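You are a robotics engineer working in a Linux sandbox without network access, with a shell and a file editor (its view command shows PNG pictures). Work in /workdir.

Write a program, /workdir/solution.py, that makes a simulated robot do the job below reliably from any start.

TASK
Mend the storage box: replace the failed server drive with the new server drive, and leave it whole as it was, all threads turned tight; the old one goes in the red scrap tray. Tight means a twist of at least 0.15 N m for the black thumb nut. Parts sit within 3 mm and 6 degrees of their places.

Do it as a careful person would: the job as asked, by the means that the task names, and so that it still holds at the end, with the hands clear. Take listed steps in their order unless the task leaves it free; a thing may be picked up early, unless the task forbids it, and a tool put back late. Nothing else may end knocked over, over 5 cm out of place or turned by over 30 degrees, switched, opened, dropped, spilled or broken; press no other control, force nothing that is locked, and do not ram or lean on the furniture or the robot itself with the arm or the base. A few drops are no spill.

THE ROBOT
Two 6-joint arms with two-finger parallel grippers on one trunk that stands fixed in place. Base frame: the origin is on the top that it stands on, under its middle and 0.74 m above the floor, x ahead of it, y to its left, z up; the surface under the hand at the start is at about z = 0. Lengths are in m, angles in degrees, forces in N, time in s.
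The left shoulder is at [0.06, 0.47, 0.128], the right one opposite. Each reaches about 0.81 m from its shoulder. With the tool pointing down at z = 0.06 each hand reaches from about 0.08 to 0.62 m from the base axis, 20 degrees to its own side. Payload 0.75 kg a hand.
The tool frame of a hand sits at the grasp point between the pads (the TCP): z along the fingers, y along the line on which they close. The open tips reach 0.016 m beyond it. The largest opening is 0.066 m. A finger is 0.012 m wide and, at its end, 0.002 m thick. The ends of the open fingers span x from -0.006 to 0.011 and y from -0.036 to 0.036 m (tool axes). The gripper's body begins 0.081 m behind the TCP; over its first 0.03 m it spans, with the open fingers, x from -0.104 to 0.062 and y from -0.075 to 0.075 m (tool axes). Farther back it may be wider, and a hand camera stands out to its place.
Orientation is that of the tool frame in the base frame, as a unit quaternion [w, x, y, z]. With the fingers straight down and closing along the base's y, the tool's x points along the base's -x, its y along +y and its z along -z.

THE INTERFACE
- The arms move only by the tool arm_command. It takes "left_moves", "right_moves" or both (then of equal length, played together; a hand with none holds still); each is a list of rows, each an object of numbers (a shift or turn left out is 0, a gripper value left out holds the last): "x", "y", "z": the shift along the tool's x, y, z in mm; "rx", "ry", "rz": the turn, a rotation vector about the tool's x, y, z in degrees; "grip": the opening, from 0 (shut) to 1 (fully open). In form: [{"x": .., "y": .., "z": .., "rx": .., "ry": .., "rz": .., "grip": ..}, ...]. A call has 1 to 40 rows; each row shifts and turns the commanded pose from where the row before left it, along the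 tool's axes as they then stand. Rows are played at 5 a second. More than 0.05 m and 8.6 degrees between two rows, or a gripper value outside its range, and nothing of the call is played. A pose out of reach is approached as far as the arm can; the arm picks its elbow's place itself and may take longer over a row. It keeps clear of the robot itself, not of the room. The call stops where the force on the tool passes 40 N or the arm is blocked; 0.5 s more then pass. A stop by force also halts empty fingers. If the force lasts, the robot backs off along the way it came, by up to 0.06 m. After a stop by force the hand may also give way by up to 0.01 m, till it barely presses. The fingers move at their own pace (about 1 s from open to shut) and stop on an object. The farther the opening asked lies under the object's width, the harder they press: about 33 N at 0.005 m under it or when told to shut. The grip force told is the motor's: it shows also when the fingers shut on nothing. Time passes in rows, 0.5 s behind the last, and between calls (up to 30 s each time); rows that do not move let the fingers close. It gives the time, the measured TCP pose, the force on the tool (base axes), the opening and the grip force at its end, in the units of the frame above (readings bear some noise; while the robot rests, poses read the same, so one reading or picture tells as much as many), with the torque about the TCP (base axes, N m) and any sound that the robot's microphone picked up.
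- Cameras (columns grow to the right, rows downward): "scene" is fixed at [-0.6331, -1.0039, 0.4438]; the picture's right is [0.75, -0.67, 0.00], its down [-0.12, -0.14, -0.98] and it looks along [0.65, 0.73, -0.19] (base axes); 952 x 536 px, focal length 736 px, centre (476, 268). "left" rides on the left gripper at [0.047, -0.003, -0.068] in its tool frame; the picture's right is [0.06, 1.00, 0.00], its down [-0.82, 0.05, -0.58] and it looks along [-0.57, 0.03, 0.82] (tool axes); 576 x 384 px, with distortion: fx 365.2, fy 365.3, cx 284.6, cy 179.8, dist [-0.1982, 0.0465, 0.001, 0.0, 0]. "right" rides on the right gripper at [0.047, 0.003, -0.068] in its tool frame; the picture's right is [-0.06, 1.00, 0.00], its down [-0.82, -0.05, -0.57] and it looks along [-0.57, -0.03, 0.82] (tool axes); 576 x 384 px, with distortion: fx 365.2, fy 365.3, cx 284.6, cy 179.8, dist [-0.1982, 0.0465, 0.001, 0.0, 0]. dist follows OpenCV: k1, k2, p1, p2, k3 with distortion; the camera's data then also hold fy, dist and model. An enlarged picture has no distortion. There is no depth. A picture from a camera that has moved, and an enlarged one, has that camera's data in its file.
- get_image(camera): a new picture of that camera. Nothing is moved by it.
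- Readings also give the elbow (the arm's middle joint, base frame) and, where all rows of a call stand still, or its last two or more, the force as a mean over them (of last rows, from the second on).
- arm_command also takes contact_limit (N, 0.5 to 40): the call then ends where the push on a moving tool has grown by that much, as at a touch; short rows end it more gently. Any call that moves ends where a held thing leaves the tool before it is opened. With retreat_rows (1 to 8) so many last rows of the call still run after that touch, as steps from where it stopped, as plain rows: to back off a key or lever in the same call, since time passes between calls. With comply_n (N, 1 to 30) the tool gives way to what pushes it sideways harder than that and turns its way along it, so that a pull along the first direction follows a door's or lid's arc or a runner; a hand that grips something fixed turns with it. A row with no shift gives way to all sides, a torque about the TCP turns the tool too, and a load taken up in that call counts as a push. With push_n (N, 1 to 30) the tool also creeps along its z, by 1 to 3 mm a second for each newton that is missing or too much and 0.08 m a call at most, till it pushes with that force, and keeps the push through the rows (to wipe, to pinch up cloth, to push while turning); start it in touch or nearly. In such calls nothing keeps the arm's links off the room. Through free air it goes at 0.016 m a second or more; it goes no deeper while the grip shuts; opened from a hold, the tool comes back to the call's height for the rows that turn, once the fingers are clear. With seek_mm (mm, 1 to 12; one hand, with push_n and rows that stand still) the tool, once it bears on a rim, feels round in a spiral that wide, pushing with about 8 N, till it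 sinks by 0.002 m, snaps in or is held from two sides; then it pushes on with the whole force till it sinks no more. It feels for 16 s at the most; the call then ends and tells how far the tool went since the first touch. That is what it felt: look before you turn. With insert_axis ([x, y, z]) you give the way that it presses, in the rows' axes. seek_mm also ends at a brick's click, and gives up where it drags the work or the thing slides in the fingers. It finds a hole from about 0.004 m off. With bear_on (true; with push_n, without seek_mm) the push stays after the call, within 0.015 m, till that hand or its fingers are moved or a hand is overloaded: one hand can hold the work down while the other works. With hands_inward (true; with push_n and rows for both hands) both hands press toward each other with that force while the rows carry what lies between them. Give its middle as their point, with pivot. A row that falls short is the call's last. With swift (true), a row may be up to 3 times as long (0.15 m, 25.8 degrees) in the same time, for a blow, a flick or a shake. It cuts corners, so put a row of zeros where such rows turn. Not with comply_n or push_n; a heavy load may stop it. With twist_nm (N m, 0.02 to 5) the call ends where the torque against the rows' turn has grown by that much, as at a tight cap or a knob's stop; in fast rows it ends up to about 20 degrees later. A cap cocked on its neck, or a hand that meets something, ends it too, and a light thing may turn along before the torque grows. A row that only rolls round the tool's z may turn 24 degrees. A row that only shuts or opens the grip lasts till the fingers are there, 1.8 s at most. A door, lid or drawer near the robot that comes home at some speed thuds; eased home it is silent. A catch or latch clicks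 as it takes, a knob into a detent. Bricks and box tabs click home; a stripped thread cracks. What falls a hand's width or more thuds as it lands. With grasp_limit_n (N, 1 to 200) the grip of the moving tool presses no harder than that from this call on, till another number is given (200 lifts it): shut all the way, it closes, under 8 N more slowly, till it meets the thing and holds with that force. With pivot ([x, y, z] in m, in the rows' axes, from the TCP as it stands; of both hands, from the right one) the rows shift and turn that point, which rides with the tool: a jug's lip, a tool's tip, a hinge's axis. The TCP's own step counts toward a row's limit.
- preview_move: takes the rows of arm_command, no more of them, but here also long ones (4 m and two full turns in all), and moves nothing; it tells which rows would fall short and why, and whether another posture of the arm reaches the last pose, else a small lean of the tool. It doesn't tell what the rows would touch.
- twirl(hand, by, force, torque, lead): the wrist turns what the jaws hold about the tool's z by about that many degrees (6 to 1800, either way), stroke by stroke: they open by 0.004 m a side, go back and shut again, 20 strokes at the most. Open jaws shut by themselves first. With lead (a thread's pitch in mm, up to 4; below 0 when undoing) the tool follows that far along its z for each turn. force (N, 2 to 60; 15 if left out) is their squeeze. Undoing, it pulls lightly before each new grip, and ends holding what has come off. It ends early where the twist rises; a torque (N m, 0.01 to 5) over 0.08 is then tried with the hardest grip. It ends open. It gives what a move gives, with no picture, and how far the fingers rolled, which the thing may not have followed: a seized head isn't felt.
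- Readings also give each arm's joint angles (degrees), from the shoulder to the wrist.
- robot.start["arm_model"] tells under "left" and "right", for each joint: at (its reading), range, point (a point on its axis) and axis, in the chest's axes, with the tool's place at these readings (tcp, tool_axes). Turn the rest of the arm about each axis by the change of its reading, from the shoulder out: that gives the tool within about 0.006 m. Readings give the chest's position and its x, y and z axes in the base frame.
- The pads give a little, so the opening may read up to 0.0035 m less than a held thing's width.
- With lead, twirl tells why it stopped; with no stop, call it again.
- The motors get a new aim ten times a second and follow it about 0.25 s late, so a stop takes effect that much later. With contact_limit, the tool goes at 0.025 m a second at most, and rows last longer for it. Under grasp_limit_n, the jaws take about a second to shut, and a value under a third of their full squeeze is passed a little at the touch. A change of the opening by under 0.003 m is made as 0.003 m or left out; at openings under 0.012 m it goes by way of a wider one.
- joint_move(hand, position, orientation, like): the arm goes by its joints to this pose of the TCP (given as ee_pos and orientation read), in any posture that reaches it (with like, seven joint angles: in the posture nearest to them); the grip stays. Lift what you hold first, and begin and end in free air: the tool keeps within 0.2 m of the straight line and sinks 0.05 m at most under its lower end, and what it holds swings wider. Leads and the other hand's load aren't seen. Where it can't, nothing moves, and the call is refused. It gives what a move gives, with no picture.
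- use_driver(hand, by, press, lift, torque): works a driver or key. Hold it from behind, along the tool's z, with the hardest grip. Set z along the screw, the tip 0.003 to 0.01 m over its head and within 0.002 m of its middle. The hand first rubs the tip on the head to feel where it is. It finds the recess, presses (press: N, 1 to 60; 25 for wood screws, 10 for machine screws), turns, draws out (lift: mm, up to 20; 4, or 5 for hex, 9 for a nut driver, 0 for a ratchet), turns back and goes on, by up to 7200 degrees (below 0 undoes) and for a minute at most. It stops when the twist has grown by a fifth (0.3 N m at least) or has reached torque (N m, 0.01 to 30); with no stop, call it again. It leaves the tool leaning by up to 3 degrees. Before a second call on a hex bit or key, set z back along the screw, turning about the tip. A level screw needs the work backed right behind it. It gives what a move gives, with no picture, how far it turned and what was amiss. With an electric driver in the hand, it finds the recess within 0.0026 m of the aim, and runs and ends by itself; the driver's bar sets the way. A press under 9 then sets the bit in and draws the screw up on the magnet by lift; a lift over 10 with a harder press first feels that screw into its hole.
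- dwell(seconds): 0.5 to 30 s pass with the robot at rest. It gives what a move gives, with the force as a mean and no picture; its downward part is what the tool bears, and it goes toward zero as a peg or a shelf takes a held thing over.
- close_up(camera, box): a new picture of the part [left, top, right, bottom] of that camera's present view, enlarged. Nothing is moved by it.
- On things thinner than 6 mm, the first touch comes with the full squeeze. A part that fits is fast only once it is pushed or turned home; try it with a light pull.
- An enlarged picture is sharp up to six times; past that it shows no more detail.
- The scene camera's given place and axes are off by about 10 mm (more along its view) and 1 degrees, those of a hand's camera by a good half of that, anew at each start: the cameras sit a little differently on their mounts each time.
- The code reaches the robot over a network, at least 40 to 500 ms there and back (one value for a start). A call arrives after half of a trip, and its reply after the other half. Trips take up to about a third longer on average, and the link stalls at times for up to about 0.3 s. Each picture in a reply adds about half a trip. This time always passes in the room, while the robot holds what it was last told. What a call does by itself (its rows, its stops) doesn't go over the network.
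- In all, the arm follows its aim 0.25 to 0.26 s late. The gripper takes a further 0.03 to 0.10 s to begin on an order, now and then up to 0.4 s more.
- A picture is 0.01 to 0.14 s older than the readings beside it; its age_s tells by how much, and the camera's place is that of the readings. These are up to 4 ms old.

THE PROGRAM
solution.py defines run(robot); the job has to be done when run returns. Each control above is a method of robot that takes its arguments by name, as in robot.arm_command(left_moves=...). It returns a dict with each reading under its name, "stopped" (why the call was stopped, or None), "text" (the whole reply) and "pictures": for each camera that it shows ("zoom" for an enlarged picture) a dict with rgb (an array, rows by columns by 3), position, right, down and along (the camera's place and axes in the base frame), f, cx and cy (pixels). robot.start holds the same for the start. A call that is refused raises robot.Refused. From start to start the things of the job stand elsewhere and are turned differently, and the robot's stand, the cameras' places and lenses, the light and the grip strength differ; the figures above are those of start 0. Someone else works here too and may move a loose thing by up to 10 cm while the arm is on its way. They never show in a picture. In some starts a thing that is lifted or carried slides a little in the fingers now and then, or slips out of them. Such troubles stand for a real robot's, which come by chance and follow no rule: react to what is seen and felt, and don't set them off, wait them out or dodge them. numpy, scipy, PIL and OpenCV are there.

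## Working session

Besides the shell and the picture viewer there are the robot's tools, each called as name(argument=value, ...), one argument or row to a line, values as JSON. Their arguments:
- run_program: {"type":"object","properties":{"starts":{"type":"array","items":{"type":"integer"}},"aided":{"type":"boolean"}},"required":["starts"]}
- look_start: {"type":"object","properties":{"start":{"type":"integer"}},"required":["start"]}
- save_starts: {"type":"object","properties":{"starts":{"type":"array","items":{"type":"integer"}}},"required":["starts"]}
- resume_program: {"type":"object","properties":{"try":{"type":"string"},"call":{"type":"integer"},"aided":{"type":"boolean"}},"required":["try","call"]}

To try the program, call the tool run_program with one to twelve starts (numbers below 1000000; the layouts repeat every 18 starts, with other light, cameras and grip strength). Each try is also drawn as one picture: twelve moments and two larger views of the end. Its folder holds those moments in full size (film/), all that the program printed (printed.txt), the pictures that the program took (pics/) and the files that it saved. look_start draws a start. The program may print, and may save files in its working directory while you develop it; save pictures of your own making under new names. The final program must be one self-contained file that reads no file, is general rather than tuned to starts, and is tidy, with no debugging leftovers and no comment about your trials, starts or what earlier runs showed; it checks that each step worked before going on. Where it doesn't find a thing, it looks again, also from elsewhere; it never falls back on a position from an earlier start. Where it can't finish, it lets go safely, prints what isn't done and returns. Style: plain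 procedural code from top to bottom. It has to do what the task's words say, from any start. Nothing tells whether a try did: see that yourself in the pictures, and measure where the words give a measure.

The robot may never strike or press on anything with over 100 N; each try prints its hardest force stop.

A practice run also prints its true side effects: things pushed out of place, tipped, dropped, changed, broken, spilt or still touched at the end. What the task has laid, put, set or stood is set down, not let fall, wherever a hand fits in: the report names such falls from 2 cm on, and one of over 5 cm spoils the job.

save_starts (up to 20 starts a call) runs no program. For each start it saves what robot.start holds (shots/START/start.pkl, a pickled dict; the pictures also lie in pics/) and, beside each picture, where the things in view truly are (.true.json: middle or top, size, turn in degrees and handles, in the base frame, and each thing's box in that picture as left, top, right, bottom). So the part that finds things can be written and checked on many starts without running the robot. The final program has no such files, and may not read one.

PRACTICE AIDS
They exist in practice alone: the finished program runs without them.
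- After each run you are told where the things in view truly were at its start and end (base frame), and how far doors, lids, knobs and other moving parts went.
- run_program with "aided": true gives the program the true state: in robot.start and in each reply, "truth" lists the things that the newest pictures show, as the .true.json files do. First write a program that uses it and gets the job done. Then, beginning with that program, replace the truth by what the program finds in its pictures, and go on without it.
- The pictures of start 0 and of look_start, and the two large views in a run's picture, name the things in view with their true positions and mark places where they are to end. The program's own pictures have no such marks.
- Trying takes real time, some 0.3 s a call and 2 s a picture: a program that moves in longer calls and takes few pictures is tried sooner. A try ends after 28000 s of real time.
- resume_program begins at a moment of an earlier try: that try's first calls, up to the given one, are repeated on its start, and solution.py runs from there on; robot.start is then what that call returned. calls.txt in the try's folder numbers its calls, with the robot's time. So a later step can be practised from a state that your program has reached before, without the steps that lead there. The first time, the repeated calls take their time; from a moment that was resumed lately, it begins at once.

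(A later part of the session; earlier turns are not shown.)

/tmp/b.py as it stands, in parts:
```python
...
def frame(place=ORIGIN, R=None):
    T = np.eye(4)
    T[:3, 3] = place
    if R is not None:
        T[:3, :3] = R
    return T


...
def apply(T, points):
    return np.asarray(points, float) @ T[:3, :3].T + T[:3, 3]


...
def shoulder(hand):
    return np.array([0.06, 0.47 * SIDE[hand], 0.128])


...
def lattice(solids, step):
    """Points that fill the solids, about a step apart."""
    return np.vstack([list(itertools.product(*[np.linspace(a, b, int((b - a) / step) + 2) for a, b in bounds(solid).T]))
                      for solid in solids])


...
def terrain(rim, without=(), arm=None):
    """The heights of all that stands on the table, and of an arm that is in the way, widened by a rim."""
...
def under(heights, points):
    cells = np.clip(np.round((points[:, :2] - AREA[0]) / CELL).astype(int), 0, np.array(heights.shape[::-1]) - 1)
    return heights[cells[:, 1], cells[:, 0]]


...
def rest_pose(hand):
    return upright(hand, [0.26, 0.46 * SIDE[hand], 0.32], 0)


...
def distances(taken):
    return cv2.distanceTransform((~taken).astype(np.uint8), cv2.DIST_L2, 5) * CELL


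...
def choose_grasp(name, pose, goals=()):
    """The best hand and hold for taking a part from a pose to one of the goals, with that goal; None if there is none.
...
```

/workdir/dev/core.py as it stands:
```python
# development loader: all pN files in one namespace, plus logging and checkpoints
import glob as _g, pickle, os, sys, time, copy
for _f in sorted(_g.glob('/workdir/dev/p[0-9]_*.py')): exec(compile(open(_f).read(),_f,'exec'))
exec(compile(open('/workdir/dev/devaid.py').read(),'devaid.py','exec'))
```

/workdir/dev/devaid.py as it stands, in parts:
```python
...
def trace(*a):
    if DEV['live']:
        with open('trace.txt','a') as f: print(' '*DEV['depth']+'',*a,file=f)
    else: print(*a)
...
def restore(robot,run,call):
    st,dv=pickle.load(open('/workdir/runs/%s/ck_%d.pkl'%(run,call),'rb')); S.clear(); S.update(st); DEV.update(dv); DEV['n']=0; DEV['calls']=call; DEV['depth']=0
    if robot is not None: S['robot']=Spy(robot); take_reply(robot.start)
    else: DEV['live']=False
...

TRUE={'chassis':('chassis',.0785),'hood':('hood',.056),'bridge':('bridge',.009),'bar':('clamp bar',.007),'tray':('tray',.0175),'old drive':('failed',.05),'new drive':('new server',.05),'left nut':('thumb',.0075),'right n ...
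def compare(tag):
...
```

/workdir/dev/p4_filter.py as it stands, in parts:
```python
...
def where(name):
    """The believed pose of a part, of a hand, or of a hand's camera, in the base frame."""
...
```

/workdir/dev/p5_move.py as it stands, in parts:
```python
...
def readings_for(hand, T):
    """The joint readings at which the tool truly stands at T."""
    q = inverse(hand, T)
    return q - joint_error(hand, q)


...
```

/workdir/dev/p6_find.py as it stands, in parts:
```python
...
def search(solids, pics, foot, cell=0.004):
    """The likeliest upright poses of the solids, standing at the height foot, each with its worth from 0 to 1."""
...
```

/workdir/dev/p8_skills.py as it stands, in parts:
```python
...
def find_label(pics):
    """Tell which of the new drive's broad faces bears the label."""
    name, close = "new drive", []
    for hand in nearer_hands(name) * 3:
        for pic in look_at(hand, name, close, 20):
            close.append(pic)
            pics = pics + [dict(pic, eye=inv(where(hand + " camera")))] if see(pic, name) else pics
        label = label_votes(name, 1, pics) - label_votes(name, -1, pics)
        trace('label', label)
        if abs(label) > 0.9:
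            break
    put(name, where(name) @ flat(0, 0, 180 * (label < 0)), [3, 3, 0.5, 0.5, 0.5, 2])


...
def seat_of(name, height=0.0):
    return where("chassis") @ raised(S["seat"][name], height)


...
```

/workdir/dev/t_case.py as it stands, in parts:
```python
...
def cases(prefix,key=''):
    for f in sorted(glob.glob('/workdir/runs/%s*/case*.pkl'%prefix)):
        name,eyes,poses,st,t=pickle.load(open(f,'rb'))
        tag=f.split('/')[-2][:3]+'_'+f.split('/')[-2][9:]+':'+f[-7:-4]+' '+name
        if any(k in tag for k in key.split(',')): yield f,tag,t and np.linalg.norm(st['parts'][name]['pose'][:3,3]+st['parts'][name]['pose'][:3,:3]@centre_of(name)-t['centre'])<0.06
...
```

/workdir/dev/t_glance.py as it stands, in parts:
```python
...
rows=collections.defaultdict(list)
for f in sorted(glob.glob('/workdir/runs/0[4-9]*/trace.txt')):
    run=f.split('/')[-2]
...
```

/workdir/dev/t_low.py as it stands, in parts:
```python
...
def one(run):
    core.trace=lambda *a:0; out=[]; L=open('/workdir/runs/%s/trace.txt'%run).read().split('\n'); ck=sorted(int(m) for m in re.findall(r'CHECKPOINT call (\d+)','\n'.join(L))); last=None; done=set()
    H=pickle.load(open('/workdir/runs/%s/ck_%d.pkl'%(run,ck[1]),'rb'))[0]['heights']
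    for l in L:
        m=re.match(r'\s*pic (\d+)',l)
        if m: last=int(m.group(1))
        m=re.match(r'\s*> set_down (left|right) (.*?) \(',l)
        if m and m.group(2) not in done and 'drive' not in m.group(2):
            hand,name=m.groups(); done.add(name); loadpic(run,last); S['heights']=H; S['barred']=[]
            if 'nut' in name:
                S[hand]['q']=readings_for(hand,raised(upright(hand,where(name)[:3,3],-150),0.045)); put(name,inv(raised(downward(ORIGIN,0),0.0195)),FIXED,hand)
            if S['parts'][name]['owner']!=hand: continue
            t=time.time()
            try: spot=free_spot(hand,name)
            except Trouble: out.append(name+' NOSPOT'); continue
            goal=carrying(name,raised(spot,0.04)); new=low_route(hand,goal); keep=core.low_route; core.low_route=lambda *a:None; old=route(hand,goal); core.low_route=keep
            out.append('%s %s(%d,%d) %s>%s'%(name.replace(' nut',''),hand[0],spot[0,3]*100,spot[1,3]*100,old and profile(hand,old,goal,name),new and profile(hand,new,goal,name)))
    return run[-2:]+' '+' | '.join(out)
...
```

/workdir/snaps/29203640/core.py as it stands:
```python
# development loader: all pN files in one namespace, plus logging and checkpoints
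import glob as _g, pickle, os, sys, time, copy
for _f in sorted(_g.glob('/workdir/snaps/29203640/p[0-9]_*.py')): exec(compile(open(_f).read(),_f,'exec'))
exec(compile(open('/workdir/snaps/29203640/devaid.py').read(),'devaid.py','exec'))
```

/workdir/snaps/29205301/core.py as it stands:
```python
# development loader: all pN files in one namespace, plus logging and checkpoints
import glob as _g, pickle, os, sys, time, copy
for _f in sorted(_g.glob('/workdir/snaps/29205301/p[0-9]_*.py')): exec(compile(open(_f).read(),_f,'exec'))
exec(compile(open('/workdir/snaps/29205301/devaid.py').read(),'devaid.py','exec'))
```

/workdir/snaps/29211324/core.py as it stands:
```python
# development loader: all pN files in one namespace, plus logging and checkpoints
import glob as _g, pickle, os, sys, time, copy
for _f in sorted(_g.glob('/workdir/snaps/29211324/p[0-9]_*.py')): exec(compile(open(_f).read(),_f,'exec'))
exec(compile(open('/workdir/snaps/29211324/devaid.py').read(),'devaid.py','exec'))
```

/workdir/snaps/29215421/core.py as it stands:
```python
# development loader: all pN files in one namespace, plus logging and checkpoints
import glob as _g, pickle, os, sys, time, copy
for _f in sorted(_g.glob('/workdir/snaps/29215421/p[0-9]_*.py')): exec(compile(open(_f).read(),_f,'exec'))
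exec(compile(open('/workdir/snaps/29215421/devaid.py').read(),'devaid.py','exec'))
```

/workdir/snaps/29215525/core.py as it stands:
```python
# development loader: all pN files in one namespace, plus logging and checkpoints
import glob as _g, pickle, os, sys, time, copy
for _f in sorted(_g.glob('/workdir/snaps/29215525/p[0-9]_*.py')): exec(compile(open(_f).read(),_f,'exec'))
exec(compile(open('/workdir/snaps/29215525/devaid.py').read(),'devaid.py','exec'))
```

```bash
cd /workdir/dev; export OMP_NUM_THREADS=1 OPENBLAS_NUM_THREADS=1; cat > t_moved.py <<'E'
# displace laid-down parts as 'someone' would; is there still a grasp and a way?
import sys,glob,re
from core import *
import core
core.trace=lambda *a:0
rng=np.random.default_rng(1); tot={}
for d in sorted(sum([glob.glob('/workdir/runs/%s*'%p) for p in sys.argv[1:]],[])):
    run=d.split('/')[-1]; txt=open(d+'/trace.txt').read(); out=[]
    for step,name in ((11,'bar'),(12,'bridge'),(13,'hood'),(14,'left nut'),(15,'right nut'),(10,'new drive')):
        m=re.search(r'CHECKPOINT call (\d+)\n ==== STEP %d '%step,txt)
        if not m: continue
        restore(None,run,int(m.group(1)))
        for h in SIDE: S[h]['q']=readings_for(h,rest_pose(h))
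        T=where(name); space=distances(terrain(0,[name])>0); bad=0; n=0
        if name=='new drive': continue
        for k in range(8):
            P=frame(rng.uniform(0.05,0.1)*rot([0,0,45*k+rng.uniform(0,45)])[0])@T
            if under(space,apply(P,lattice(MODEL[name],0.01))).min()<0.005: continue
            put(name,P,FIXED); n+=1; c=choose_grasp(name,P,[seat_of(name)]) or choose_grasp(name,P)
            if not c:
                bad+=1; out.append('%s r%.2f>%.2f gap%.0f'%(name,min(np.linalg.norm((T[:3,3]-shoulder(h))[:2]) for h in SIDE),min(np.linalg.norm((P[:3,3]-shoulder(h))[:2]) for h in SIDE),1000*under(space,apply(P,lattice(MODEL[name],0.01))).min()))
        t=tot.setdefault(name,[0,0]); t[0]+=bad; t[1]+=n
    print(run,'; '.join(out),flush=True)
print(tot)
E
(timeout 560 python3 t_moved.py 069 > /tmp/m1.txt 2>&1 &  timeout 560 python3 t_moved.py 070 > /tmp/m2.txt 2>&1; wait); cut -c1-400 /tmp/m1.txt /tmp/m2.txt
```

```text
069_start137 
069_start138 
069_start139 
069_start140 
069_start141 bridge r0.51>0.60 gap75
069_start142 hood r0.31>0.38 gap5
069_start143 
069_start144 
069_start145 bar r0.42>0.35 gap21
069_start146 
069_start147 hood r0.48>0.57 gap65
069_start148 
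{'bar': [1, 71], 'bridge': [1, 78], 'hood': [2, 79], 'left nut': [0, 96], 'right nut': [0, 92]}
070_start149 
070_start150 
070_start151 
070_start152 bar r0.31>0.37 gap10
070_start153 
070_start154 
070_start155 bar r0.27>0.35 gap5; bar r0.27>0.36 gap10
070_start156 bridge r0.53>0.61 gap100; bridge r0.53>0.61 gap87
070_start157 
070_start158 
070_start159 bar r0.50>0.59 gap120
070_start160 bridge r0.54>0.53 gap10; bridge r0.54>0.57 gap5
{'bar': [4, 62], 'bridge': [4, 77], 'hood': [0, 64], 'left nut': [0, 88], 'right nut': [0, 84]}
```

```bash
cd /workdir/dev; export OMP_NUM_THREADS=1 OPENBLAS_NUM_THREADS=1; grep -n "def choose_drag" -A20 p7_plan.py; grep -l "choose_drag.*-> [lr]" ../runs/05[67]*/trace.txt ../runs/06*/trace.txt; grep -h -B3 "choose_drag.*-> [lr]" ../runs/05[67]*/trace.txt | grep "FOUND\|choose_drag" | cut -c1-170
```

```text
254:def choose_drag(name, topple=False):
255-    """The hand, the pose of its shut fingertips on a part, and the way along which to draw it; or None.
256-
257-    The way leads out of a tight place or, with topple, to the side on which the part's foot is.
258-    """
259-    corners = apply(where(name), corners_of(name))
260-    top = np.r_[corners.mean(0)[:2], corners[:, 2].max()]
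261-    space = distances(terrain(0, [name]) > corners[:, 2].min() + 0.004)
262-    ways = [length * rot([0, 0, turn])[0] for length in (0.03, 0.06) for turn in range(0, 360, 15)]
263-    way = max(ways, key=lambda way: under(space, top + np.outer(np.linspace(0.1, 1, 10), way)).sum())
264-    way, behinds = (where(name)[:3, 2] * [-0.025, -0.025, 0], (-0.002,)) if topple else (way, (0, 0.004, 0.007))
265-    shut, best = lattice(gripper(0), 0.01), (-np.inf, None)
266-    for behind, lean, yaw, turn in itertools.product(behinds, (0, 15, 30, 45), range(0, 360, 30), (0, 90, 180)):
267-        T = downward(top - behind * unit(way), yaw, lean) @ flat(0, 0, turn) @ frame([-0.003, 0, -0.016])
268-        for hand, reach in reaching(name, (T, frame(way) @ T, backed(name, T, 0.04)), shut):
269-            worth = reach - lean / 5 + 1500 * behind * (reach > 3)  # pressed behind its middle, the part doesn't tip
270-            best = max(best, (worth, (hand, T, way)), key=lambda found: found[0])
271-    return best[1]
272-
273-
274-def distances(taken):
../runs/056_start57/trace.txt
../runs/056_start91/trace.txt
../runs/056_start94/trace.txt
../runs/057_start91/trace.txt
../runs/057_start97/trace.txt
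../runs/062_start136/trace.txt
   FOUND left nut [p116 ok t0/180 e8] [0.391, 0.388, 0.012]
  = choose_drag left nut -> left (392 391 34 y90 t15) [-0. -0.  0.]  #349
   FOUND left nut [p129 ok t0/0 e6] [0.257, 0.194, 0.012]
  = choose_drag left nut -> left (249 200 35 y-0 t15) [-0.  0.  0.]  #400
   FOUND left nut [p138 ok t0/0 e5] [0.252, 0.194, 0.012]
  = choose_drag left nut -> left (244 200 35 y-0 t15) [-0.  0.  0.]  #420
   FOUND left nut [p155 ok t0/0 e4] [0.248, 0.192, 0.012]
  = choose_drag left nut -> left (241 198 35 y-0 t15) [-0.  0.  0.]  #453
   FOUND left nut [p164 ok t0/0 e4] [0.239, 0.194, 0.012]
  = choose_drag left nut -> left (233 200 35 y-0 t15) [-0.  0.  0.]  #474
   FOUND left nut [p181 ok t0/0 e3] [0.236, 0.19, 0.012]
  = choose_drag left nut -> left (231 196 35 y-0 t15) [-0.  0.  0.]  #507
   FOUND left nut [p190 ok t0/0 e4] [0.232, 0.19, 0.012]
  = choose_drag left nut -> left (226 197 35 y-0 t15) [-0.  0.  0.]  #528
   FOUND left nut [p199 ok t0/0 e4] [0.224, 0.192, 0.012]
  = choose_drag left nut -> left (220 197 35 y-90 t0) [-0.  0.  0.]  #552
   FOUND left nut [p208 ok t0/0 e3] [0.222, 0.194, 0.012]
  = choose_drag left nut -> left (219 199 35 y-90 t0) [-0.  0.  0.]  #573
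   FOUND left nut [p225 ok t0/0 e5] [0.221, 0.197, 0.012]
  = choose_drag left nut -> left (220 199 35 y180 t0) [-0.  0.  0.]  #608
   FOUND left nut [p234 ok t0/0 e4] [0.213, 0.201, 0.012]
  = choose_drag left nut -> left (212 203 35 y180 t0) [-0.   0.1  0. ]  #628
   FOUND left nut [p243 ok t0/0 e3] [0.211, 0.202, 0.012]
  = choose_drag left nut -> left (211 204 35 y180 t0) [-0.  0.  0.]  #649
   FOUND left nut [p108 ok t91/90 e7] [0.251, 0.191, 0.015]
  = choose_drag left nut -> left (258 198 43 y-90 t15) [-0.   0.1  0. ]  #352
   FOUND left nut [p117 ok t0/180 e7] [0.245, 0.21, 0.012]
  = choose_drag left nut -> left (255 213 35 y180 t0) [-0.1  0.   0. ]  #373
   FOUND left nut [p56 ok t0/0 e7] [0.257, 0.207, 0.012]
  = choose_drag left nut -> left (256 207 36 y180 t15) [-0.1  0.   0. ]  #202
   FOUND left nut [p65 ok t0/0 e6] [0.249, 0.211, 0.012]
  = choose_drag left nut -> left (247 210 35 y0 t0) [-0.1  0.   0. ]  #222
   FOUND left nut [p56 ok t0/0 e3] [0.262, 0.193, 0.012]
  = choose_drag left nut -> left (260 192 34 y-90 t15) [0.1 0.  0. ]  #212
```

```bash
cd /workdir; ls; wc -l dev/p[1-9]_*.py
```

```text
dev
pics
runs
safe_01.py
safe_02.py
shots
snaps
solution.py
start0
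   133 dev/p1_geom.py
   157 dev/p2_model.py
   218 dev/p3_see.py
   159 dev/p4_filter.py
   200 dev/p5_move.py
   163 dev/p6_find.py
   187 dev/p6_lost.py
   384 dev/p7_plan.py
   690 dev/p8_skills.py
   111 dev/p9_job.py
  2402 total
```

```bash
cd /workdir/dev; cat p7_plan.py
```

```text
# ---------------------------------------------------------------- planning ways, views, grasps and free spots

def arm_frames(hand, q):
    """The poses of the tool and of the forearm's end."""
    T = forward(hand, q)
    return T, frame(T[:3, 3] - HAND * T[:3, 2], rot([0, 0, -SIDE[hand] * q[0]]) @ rot([0, q[1] + q[2], 0]))


def terrain(rim, without=(), arm=None):
    """The heights of all that stands on the table, and of an arm that is in the way, widened by a rim."""
    heights = S["heights"]
    for name in S["parts"]:
        if name not in without:
            heights = stamp(heights, MODEL[name], where(name))
    if arm:
        for solids, T in zip((GRIPPER, FOREARM_SHAPE), arm_frames(arm, inverse(arm, where(arm)))):
            heights = stamp(heights, solids, T)
    return widened(heights, rim)


def under(heights, points):
    cells = np.clip(np.round((points[:, :2] - AREA[0]) / CELL).astype(int), 0, np.array(heights.shape[::-1]) - 1)
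    return heights[cells[:, 1], cells[:, 0]]


def room(hand, q, heights, load=GRIPPER_POINTS):
    """By how much each point of the forearm, and each given point of the tool, clears the heights."""
    tool, forearm = arm_frames(hand, q)
    points = np.vstack([apply(tool, load), apply(forearm, FOREARM_POINTS)])
    return points[:, 2] - under(heights, points)


def lifted(hand, T, height):
    """The pose raised toward a height, as far as the arm reaches."""
    rises = np.arange(height - T[2, 3], 0, -0.005)
    return next((raised(T, rise) for rise in rises if margin(hand, raised(T, rise)) > 0), T)


def load_of(hand):
    """Points that fill a gripper and what it holds, in the tool's axes."""
    held = [apply(inv(where(hand)) @ where(name), lattice(MODEL[name], 0.025)) for name in riders(hand)]
    return np.vstack([GRIPPER_POINTS] + held)


def low_route(hand, goal):
    """Poses, from over the start to over the goal, that carry a part as low as the things under it allow; or None."""
    heights, load = terrain(0.025, riders(hand), OTHER[hand]), load_of(hand)
    direct = [forward(hand, q) for q in np.linspace(inverse(hand, where(hand)), inverse(hand, goal), 40)]
    bulges, best = np.minimum(1, 1.5 * np.sin(np.linspace(0, np.pi, 40))), (np.inf, None)
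    for inward, turn in itertools.product((0, 0.05, 0.1, 0.2, -0.05), (0, 40, -40)):
        poses = []
        for T, bulge in zip(direct, bulges):
            out = (T[:3, 3] - shoulder(hand)) * [1, 1, 0]
            T = frame(-unit(out) * bulge * min(inward, np.linalg.norm(out) - 0.28)) @ T @ flat(0, 0, turn * bulge)
            poses.append(raised(T, 0.03 + (under(heights, apply(T, load)) - apply(T, load)[:, 2]).max()))
        needed = np.array([T[2, 3] for T in poses])
        needed[[0, -1]] = np.maximum(needed[[0, -1]], [where(hand)[2, 3], goal[2, 3]])
        steps = [0] + [np.linalg.norm(gap(A, B) * [1, 1, 0, 2, 2, 2]) / 1000 for A, B in zip(poses, poses[1:])]
        along = np.cumsum(steps)
        z = (needed - 1.3 * np.maximum(np.abs(along - along[:, None]) - max(steps), 0)).max(1)
        poses = [raised(T, height - T[2, 3]) for T, height in zip(poses, z)]
        cost = z**2 @ steps
        free = (margin(hand, T) > 1 and room(hand, inverse(hand, T), heights, load).min() > 0.02 for T in poses)
        if cost < best[0] and all(free):
            best = (cost, poses)
    return best[1]


def route(hand, goal, rim=0.02):
    """Poses, from over the start to over the goal, through which the arm can swing freely; None if there are none."""
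    low = riders(hand) and low_route(hand, goal)
    if low:
        return low
    heights, load = terrain(rim, riders(hand), OTHER[hand]), load_of(hand)
    levels = np.arange(0.13 + load[:, 2].max(), 0.42, 0.02)
    ends = [[inverse(hand, lifted(hand, T, height)) for T in (where(hand), goal)] for height in levels]
    rng, best = np.random.default_rng(0), (np.inf, 0, np.zeros((2, 3)), [], 0.0)
    for attempt in range(250):
        k, detours = attempt, best[2]
        if attempt >= len(levels):
            k = np.clip(best[1] + rng.integers(-1, 2), 0, len(levels) - 1)
            detours = detours + rng.normal(size=(2, 3)) * [0.03, 0.03, 20] * rng.random() * 2
        way = list(np.linspace(*ends[k], 4))
        for i, (x, y, turn) in enumerate(detours, 1):
            T = forward(hand, way[i])
            T = frame([x, y, max(levels[k] - T[2, 3], 0)]) @ T @ flat(0, 0, turn)
            way[i] = np.clip(inverse(hand, T), JOINT_LOW + 6, JOINT_HIGH - 6)
        free = np.array([room(hand, q, heights, load) for a, b in zip(way, way[1:]) for q in np.linspace(a, b, 10)])
        lack = np.maximum(0.02 - free, 0).sum()
        if lack < best[0]:
            best = (lack, k, detours, way, free.min())
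        if lack == 0 or attempt > 40 and best[4] > 0:
            return [forward(hand, q) for q in best[3]]
    return route(hand, goal, 0.005) if rim > 0.005 else None


def travel(hand, goal, opening=None):
    """Go up, over all that is in the way, and down to a pose in free air."""
    step = gap(goal, where(hand))
    if np.linalg.norm(step[:2]) < 15 and np.linalg.norm(step[3:]) < 10:
        return line(hand, goal, opening=opening)
    poses = route(hand, goal)
    if not poses:
        raise Trouble("the %s arm has no free way" % hand)
    if poses[0][2, 3] - where(hand)[2, 3] > 0.003:
        line(hand, poses[0])
    swing(hand, poses[1:], opening)
    if np.linalg.norm(gap(where(hand), goal)[:3]) > 10:
        line(hand, goal)
    if np.linalg.norm(gap(where(hand), goal)[:3]) > 25:
        raise Trouble("the %s arm falls short" % hand)


def upright(hand, place, turn):
    """The tool straight down at a place, with the wrist turned so far from its middle."""
    out = np.asarray(place) - shoulder(hand)
    return downward(place, np.degrees(np.arctan2(out[1], out[0])) + turn)


def rest_pose(hand):
    return upright(hand, [0.26, 0.46 * SIDE[hand], 0.32], 0)


def park(hand):
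    """Draw a hand back; if the other arm bars its way, that goes first."""
    if np.linalg.norm(gap(where(hand), rest_pose(hand))[:3]) > 30:
        if not riders(OTHER[hand]) and not route(hand, rest_pose(hand)):
            travel(OTHER[hand], rest_pose(OTHER[hand]), FULL_OPENING)
        travel(hand, rest_pose(hand), FULL_OPENING)


def viewpoints(hand, target, distance, leans):
    """The poses in free air from which a hand's camera looks at a point."""
    heights, poses = terrain(0.04, arm=OTHER[hand]), []
    for yaw, lean, farther in itertools.product(range(0, 360, 20), leans, (0, 0.07)):
        T = downward(ORIGIN, yaw, lean)
        T[:3, 3] = target - apply(T @ S[hand]["mount"], np.array([0, -0.17, 1]) * (distance + farther))
        if margin(hand, T) > 3 and room(hand, inverse(hand, T), heights).min() > 0.03 and T[2, 3] > 0.15:
            poses.append(T)
    return poses


def edges_from(hand, T, name):
    """How many edge points of a part the hand's camera would show from a tool pose."""
    eye = inv(T @ S[hand]["mount"])
    return visible_edges(S[hand]["lens"], assembly(name), eye @ where(name), surroundings(hand, eye, name))[3].sum()


def holds(name, spare=False):
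    """The ways to hold a part, as tool poses in its frame, each with its drawback; spare ones are for tight corners."""
    grip = GRIP[name]
    leans, shifts = ((0, 15, -15, 30, -30), (0, grip["aside"], -grip["aside"])) if spare else (grip["leans"], (0,))
    return [(downward([shift, 0, grip["height"] - PAD], turn, lean) @ frame([0, 0, -PAD]),
             abs(lean) / 4 + 100 * abs(shift))
            for shift in set(shifts) for lean in leans for turn in grip["turns"]]


def obstacles(name, rim, extra=()):
    """What the gripper has to clear at a part: where that stands on the table, and where it sits in the box."""
    maps = [terrain(0, without) for without in ([name], [name, "chassis"] + riders("chassis"))]
    maps = [widened(stamp(heights, extra, where("tray")), rim) for heights in maps]
    return [np.where(heights > 0.002, heights, -1) for heights in maps]


def pinches(name):
    """The ways to pinch a fallen part: tool poses in its frame, each with the width there and the gripper's points."""
    found = []
    for point, turn, width in PINCHES[name]:
        points = lattice(gripper(min(width + 18, 66) / 1000), 0.01)
        for lean, back in itertools.product(range(0, 360, 9), (0, 180)):
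            hold = frame(np.array(point) / 1000, rot(turn) @ rot([0, lean, 0]))
            hold = hold @ flat(0, 0, back, -PAD) @ frame([-0.002, 0, 0])
            if apart(apply(hold, points), MODEL[name], np.eye(4)) > 0.001:
                found.append((hold, width / 1000, points))
    return found


def headroom(T, heights=None, points=GRIPPER_POINTS):
    """By how much a gripper at T clears the heights, or the bare table; its far parts are given more room."""
    placed = apply(T, points)
    return (placed[:, 2] + 0.05 * (points[:, 2] - 0.016) - (0 if heights is None else under(heights, placed))).min()


def side_by_side(T):
    """Whether the pads are level with each other, so that a part can tip between them."""
    return abs(T[2, 1]) < 0.2


def stance(name, hold, points):
    """How a part in this hold is best let go on the table, and its worth, which is the more the nearer to upright.

    Where the gripper would meet the table, the part is let go leaning by as much as it rights itself.
    """
    if name not in S["fallen"]:
        return 1, np.eye(4)
    best = (-2, resting(name, rot(tipping(-hold[:3, 2]))))
    for up in [np.array([0, 0, 1.0]), np.array([0, 0, -1.0])] + [rot([0, 0, turn])[0] for turn in SIDES[name]]:
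        R = rot(tipping(up))
        ease_off = unit(tipping(-(R @ hold[:3, :3])[:, 2]))
        for lean in range(0, 1 + (TOPPLE[name] if up[2] > 0 else 15 * (name in NUTS)), 5):
            pose = resting(name, rot(lean * ease_off) @ R)
            T = pose @ hold
            if headroom(T, None, points) > -0.001 and T[2, 2] < -0.05:
                fall = 0 if up[2] <= 0 or side_by_side(T) else apply(pose, centre_of(name))[2] - centre_of(name)[2]
                best = max(best, (up[2] - lean / 200 - T[2, 2] / 5 - 3 * fall, pose), key=lambda found: found[0])
                break
    return best


def ease(hand, name, pose, hold, maps, lift=0.05):
    """How easily a hand holds a part at a pose and lifts it from there, up to 15; at 0 it only just can."""
    T, in_box = pose @ hold, pose[2, 3] > 0.012 and name not in S["fallen"]
    poses = T, raised(T, GRIP[name]["lift"] if in_box else lift), backed(name, T, 0.04)
    reach = min([margin(hand, pose) for pose in poses] + [15])
    if reach < 0:
        return reach
    return min(reach, 1000 * room(hand, inverse(hand, T), maps[int(in_box)], OPEN_POINTS[name]).min())


def backed(name, T, distance):
    """The tool pose from which the hand comes in to a part: straight above, or along the fingers to a fallen one."""
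    return T @ frame([0, 0, -distance]) if name in S["fallen"] else raised(T, distance)


def reaching(name, poses, points):
    """The hands that reach these tool poses at a fallen part, each with its ease; none if the points don't fit."""
    placed, others = np.vstack([apply(T, points) for T in poses]), [n for n in S["parts"] if n != name]
    if (headroom(poses[0], S["heights"], points) < -0.001
            or any(apart(placed, MODEL[n], where(n)) < 0.002 for n in others)):
        return []
    heights, wrist, found = terrain(0.01, [name]), apply(poses[0], [0, 0, -HAND]), []
    for hand in SIDE:
        reach = min(min(margin(hand, T), 1000 * room(hand, inverse(hand, T), heights, points[:0]).min(), 15)
                    for T in poses)
        if reach > 1 and np.linalg.norm((wrist - shoulder(hand))[:2]) > 0.2:  # nearer in, it meets the arm's foot
            found.append((hand, reach))
    return found


def choose_pinch(name):
    """The hand, hold and width with which a fallen part is best taken, to set it down nearer to upright; or None."""
    best, bonus = (-np.inf, None), {hand: min(elbow_room(hand, name), 0) / 10 for hand in SIDE}
    for hold, width, points in pinches(name):
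        T, off_centre = where(name) @ hold, np.linalg.norm(apply(hold, [0, 0, PAD]) - centre_of(name))
        poses = T, backed(name, T, 0.04), raised(T, 0.04)
        for hand, reach in reaching(name, poses, points) if headroom(T) > -0.01 else ():
            worth = stance(name, hold, points)[0] - T[2, 2] / 10 - 3 * off_centre + reach / 100 + bonus[hand]
            best = max(best, (worth, (hand, hold, width)), key=lambda found: found[0])
    return best[1]


def choose_drag(name, topple=False):
    """The hand, the pose of its shut fingertips on a part, and the way along which to draw it; or None.

    The way leads out of a tight place or, with topple, to the side on which the part's foot is.
    """
    corners = apply(where(name), corners_of(name))
    top = np.r_[corners.mean(0)[:2], corners[:, 2].max()]
    space = distances(terrain(0, [name]) > corners[:, 2].min() + 0.004)
    ways = [length * rot([0, 0, turn])[0] for length in (0.03, 0.06) for turn in range(0, 360, 15)]
    way = max(ways, key=lambda way: under(space, top + np.outer(np.linspace(0.1, 1, 10), way)).sum())
    way, behinds = (where(name)[:3, 2] * [-0.025, -0.025, 0], (-0.002,)) if topple else (way, (0, 0.004, 0.007))
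    shut, best = lattice(gripper(0), 0.01), (-np.inf, None)
    for behind, lean, yaw, turn in itertools.product(behinds, (0, 15, 30, 45), range(0, 360, 30), (0, 90, 180)):
        T = downward(top - behind * unit(way), yaw, lean) @ flat(0, 0, turn) @ frame([-0.003, 0, -0.016])
        for hand, reach in reaching(name, (T, frame(way) @ T, backed(name, T, 0.04)), shut):
            worth = reach - lean / 5 + 1500 * behind * (reach > 3)  # pressed behind its middle, the part doesn't tip
            best = max(best, (worth, (hand, T, way)), key=lambda found: found[0])
    return best[1]


def distances(taken):
    return cv2.distanceTransform((~taken).astype(np.uint8), cv2.DIST_L2, 5) * CELL


def bare_places(hand, name):
    """The places on the table that a hand reaches, the roomiest first, and a map of the bare table round each."""
    heights, places = terrain(0, [name]), level(0, 0.02).reshape(-1, 3)
    space, clear = distances(heights > 0), distances(heights > 0.06)
    reach = np.linalg.norm(places[:, :2] - shoulder(hand)[:2], axis=1)
    worth = np.minimum(under(clear, places), 0.2) + np.minimum(under(space, places), 0.14) / 2
    worth -= np.linalg.norm(places - where("chassis")[:3, 3], axis=1) / 20 + np.maximum(np.abs(reach - 0.39) - 0.08, 0)
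    good = (reach > 0.26) & (reach < 0.56) & (places[:, 0] > 0.05) & (under(space, places) > 0.025)
    return places[good][np.argsort(-worth[good])], space


def spots_for(hand, name, hold, goals, rim, least):
    """Poses with a rim of bare table round them, the roomiest first, at which a hand can set down a part in this hold.

    With goals, only those from which a hand can take the part on to one of them.
    """
    (places, space), corners = bare_places(hand, name), lattice(MODEL[name], 0.02)
    lie = stance(name, hold, lattice(gripper(opening_for(name)), 0.01))[1]
    maps, near = obstacles(name, 0.01 + rim / 2, FULL_TRAY), obstacles(name, 0.01)
    onward = [(taker, way) for taker in SIDE for way, _ in holds(name)
              if any(ease(taker, name, goal, way, near) > least for goal in goals)]
    for place, yaw in itertools.product(places[under(space, places) > rim], range(0, 360, 30)):
        pose = flat(*place[:2], yaw) @ lie
        if (under(space, apply(pose, corners)).min() > rim and ease(hand, name, pose, hold, maps, 0.12) > least
                and (not goals or any(ease(taker, name, pose, way, maps, 0.12) > least for taker, way in onward))):
            yield pose


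def free_spot(hand, name, goals=()):
    """A pose on the bare table to which a hand can carry the part that it holds."""
    hold, barred = inv(where(name)) @ where(hand), []
    for rim, least in MARGINS:
        for pose in spots_for(hand, name, hold, goals, rim, least):
            if all(np.linalg.norm(gap(pose, tried) / [80, 80, 80, 45, 45, 45]) > 1 for tried in barred):
                if route(hand, raised(pose, 0.04) @ hold):
                    return pose
                barred.append(pose)
                if len(barred) % 5 == 0:
                    break
    raise Trouble("there is no free spot for the " + name)


def elbow_room(hand, name):
    """A measure of the room that a hand has for laying a part down; below 0 there is little or none."""
    hold = holds(name)[0][0]
    counts = [len(list(itertools.islice(spots_for(hand, name, hold, (), *margins), 50))) for margins in MARGINS]
    return 2 * np.log(np.array(counts) + 0.1).sum()


def choose_grasp(name, pose, goals=()):
    """The best hand and hold for taking a part from a pose to one of the goals, with that goal; None if there is none.

    Without goals, a hand is the better the more room it has for laying the part down.
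    """
    bonus = {hand: 0 if goals else elbow_room(hand, name) for hand in SIDE}
    for rim, spare in ((0.015, False), (0.01, False), (0.01, True), (0.005, False), (0.005, True)):
        maps, best = obstacles(name, rim), (-np.inf, None)
        for hand, (hold, drawback) in itertools.product(SIDE, holds(name, spare and not goals and pose[2, 3] < 0.012)):
            start = ease(hand, name, pose, hold, maps)
            if start <= 1 or (hand, name, S["parts"][name]["owner"]) in S["barred"]:
                continue
            for goal in goals or [pose]:
                least = min(start, ease(hand, name, goal, hold, maps))
                worth = least - drawback - np.linalg.norm(pose[:3, 3] - shoulder(hand)) + bonus[hand]
                if least > 1 and worth > best[0]:
                    best = (worth, (hand, hold, goal))
        if best[1]:
            return best[1]
    return None


def apart(points, solids, T):
    """The least distance between points and the solids at T."""
    local = apply(inv(T), points)
    return min(np.linalg.norm(local - np.clip(local, *bounds(solid)), axis=1).min() for solid in solids)


def run_up(T):
    """The poses through which a leaning tool comes in over the pose T."""
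    return [raised(T, 0.015) @ frame([0, 0, -back]) for back in (0.12, 0.06, 0)]


def pressing_pose(hand):
    """Where a hand's shut fingertips best hold the box down, on a sound drive or a wall, while the other pulls."""
    shut, pulled = lattice(gripper(0), 0.015), S["seat"]["old drive"][0, 3]
    maps = [terrain(0.01, arm=OTHER[hand])] + [terrain(0.005)] * 2
    tool, forearm = arm_frames(OTHER[hand], inverse(OTHER[hand], where(OTHER[hand])))
    busy = [(gripper(0.015), tool), (gripper(0.015), raised(tool, 0.035)), (FOREARM_SHAPE, forearm)]
    ledges = [(SEAT[bay][0, 3], 0.116, 0.016, (45, 60), range(0, 360, 15)) for bay in BAYS if bay in S["parts"]]
    ledges += [(0.108 * s, 0.0705, 0.006, (60, 70), range(90 * s + 30, 90 * s + 151, 15)) for s in BOTH]
    best = (0, None)
    for (x, z, tip, leans, yaws), y in itertools.product(ledges, (-0.024, 0, 0.024)):
        leverage = min(min((0.18 + s * x) / (0.11 + s * pulled) for s in BOTH), (0.085 - abs(y)) / 0.052, 1.25)
        for yaw, lean, turn in itertools.product(yaws, leans, range(0, 360, 90)):
            T = where("chassis") @ downward([x, y, z], yaw, lean) @ flat(0, 0, turn) @ frame([-0.003, 0, -tip])
            way = run_up(T)
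            reach = margin(hand, T) > 2 and min(margin(hand, pose) for pose in way)
            clear = (room(hand, inverse(hand, pose), heights, shut).min() > 0 for pose, heights in zip(way, maps))
            if reach > 2 and all(clear):
                own = [apply(pose, shut) for pose in way]
                own.append(apply(arm_frames(hand, inverse(hand, T))[1], FOREARM_POINTS))
                free = min(apart(np.vstack(own), solids, pose) for solids, pose in busy)
                worth = 40 * leverage + 500 * min(free, 0.03) + min(reach, 12) / 2
                if free > 0.006 and worth > best[0]:
                    best = (worth, T)
                    trace('press', 'lev %.2f free %.3f reach %.0f yaw %d lean %d turn %d x %d y %d' % (leverage, free, reach, yaw, lean, turn, x * 1000, y * 1000))
    return best[1]
```

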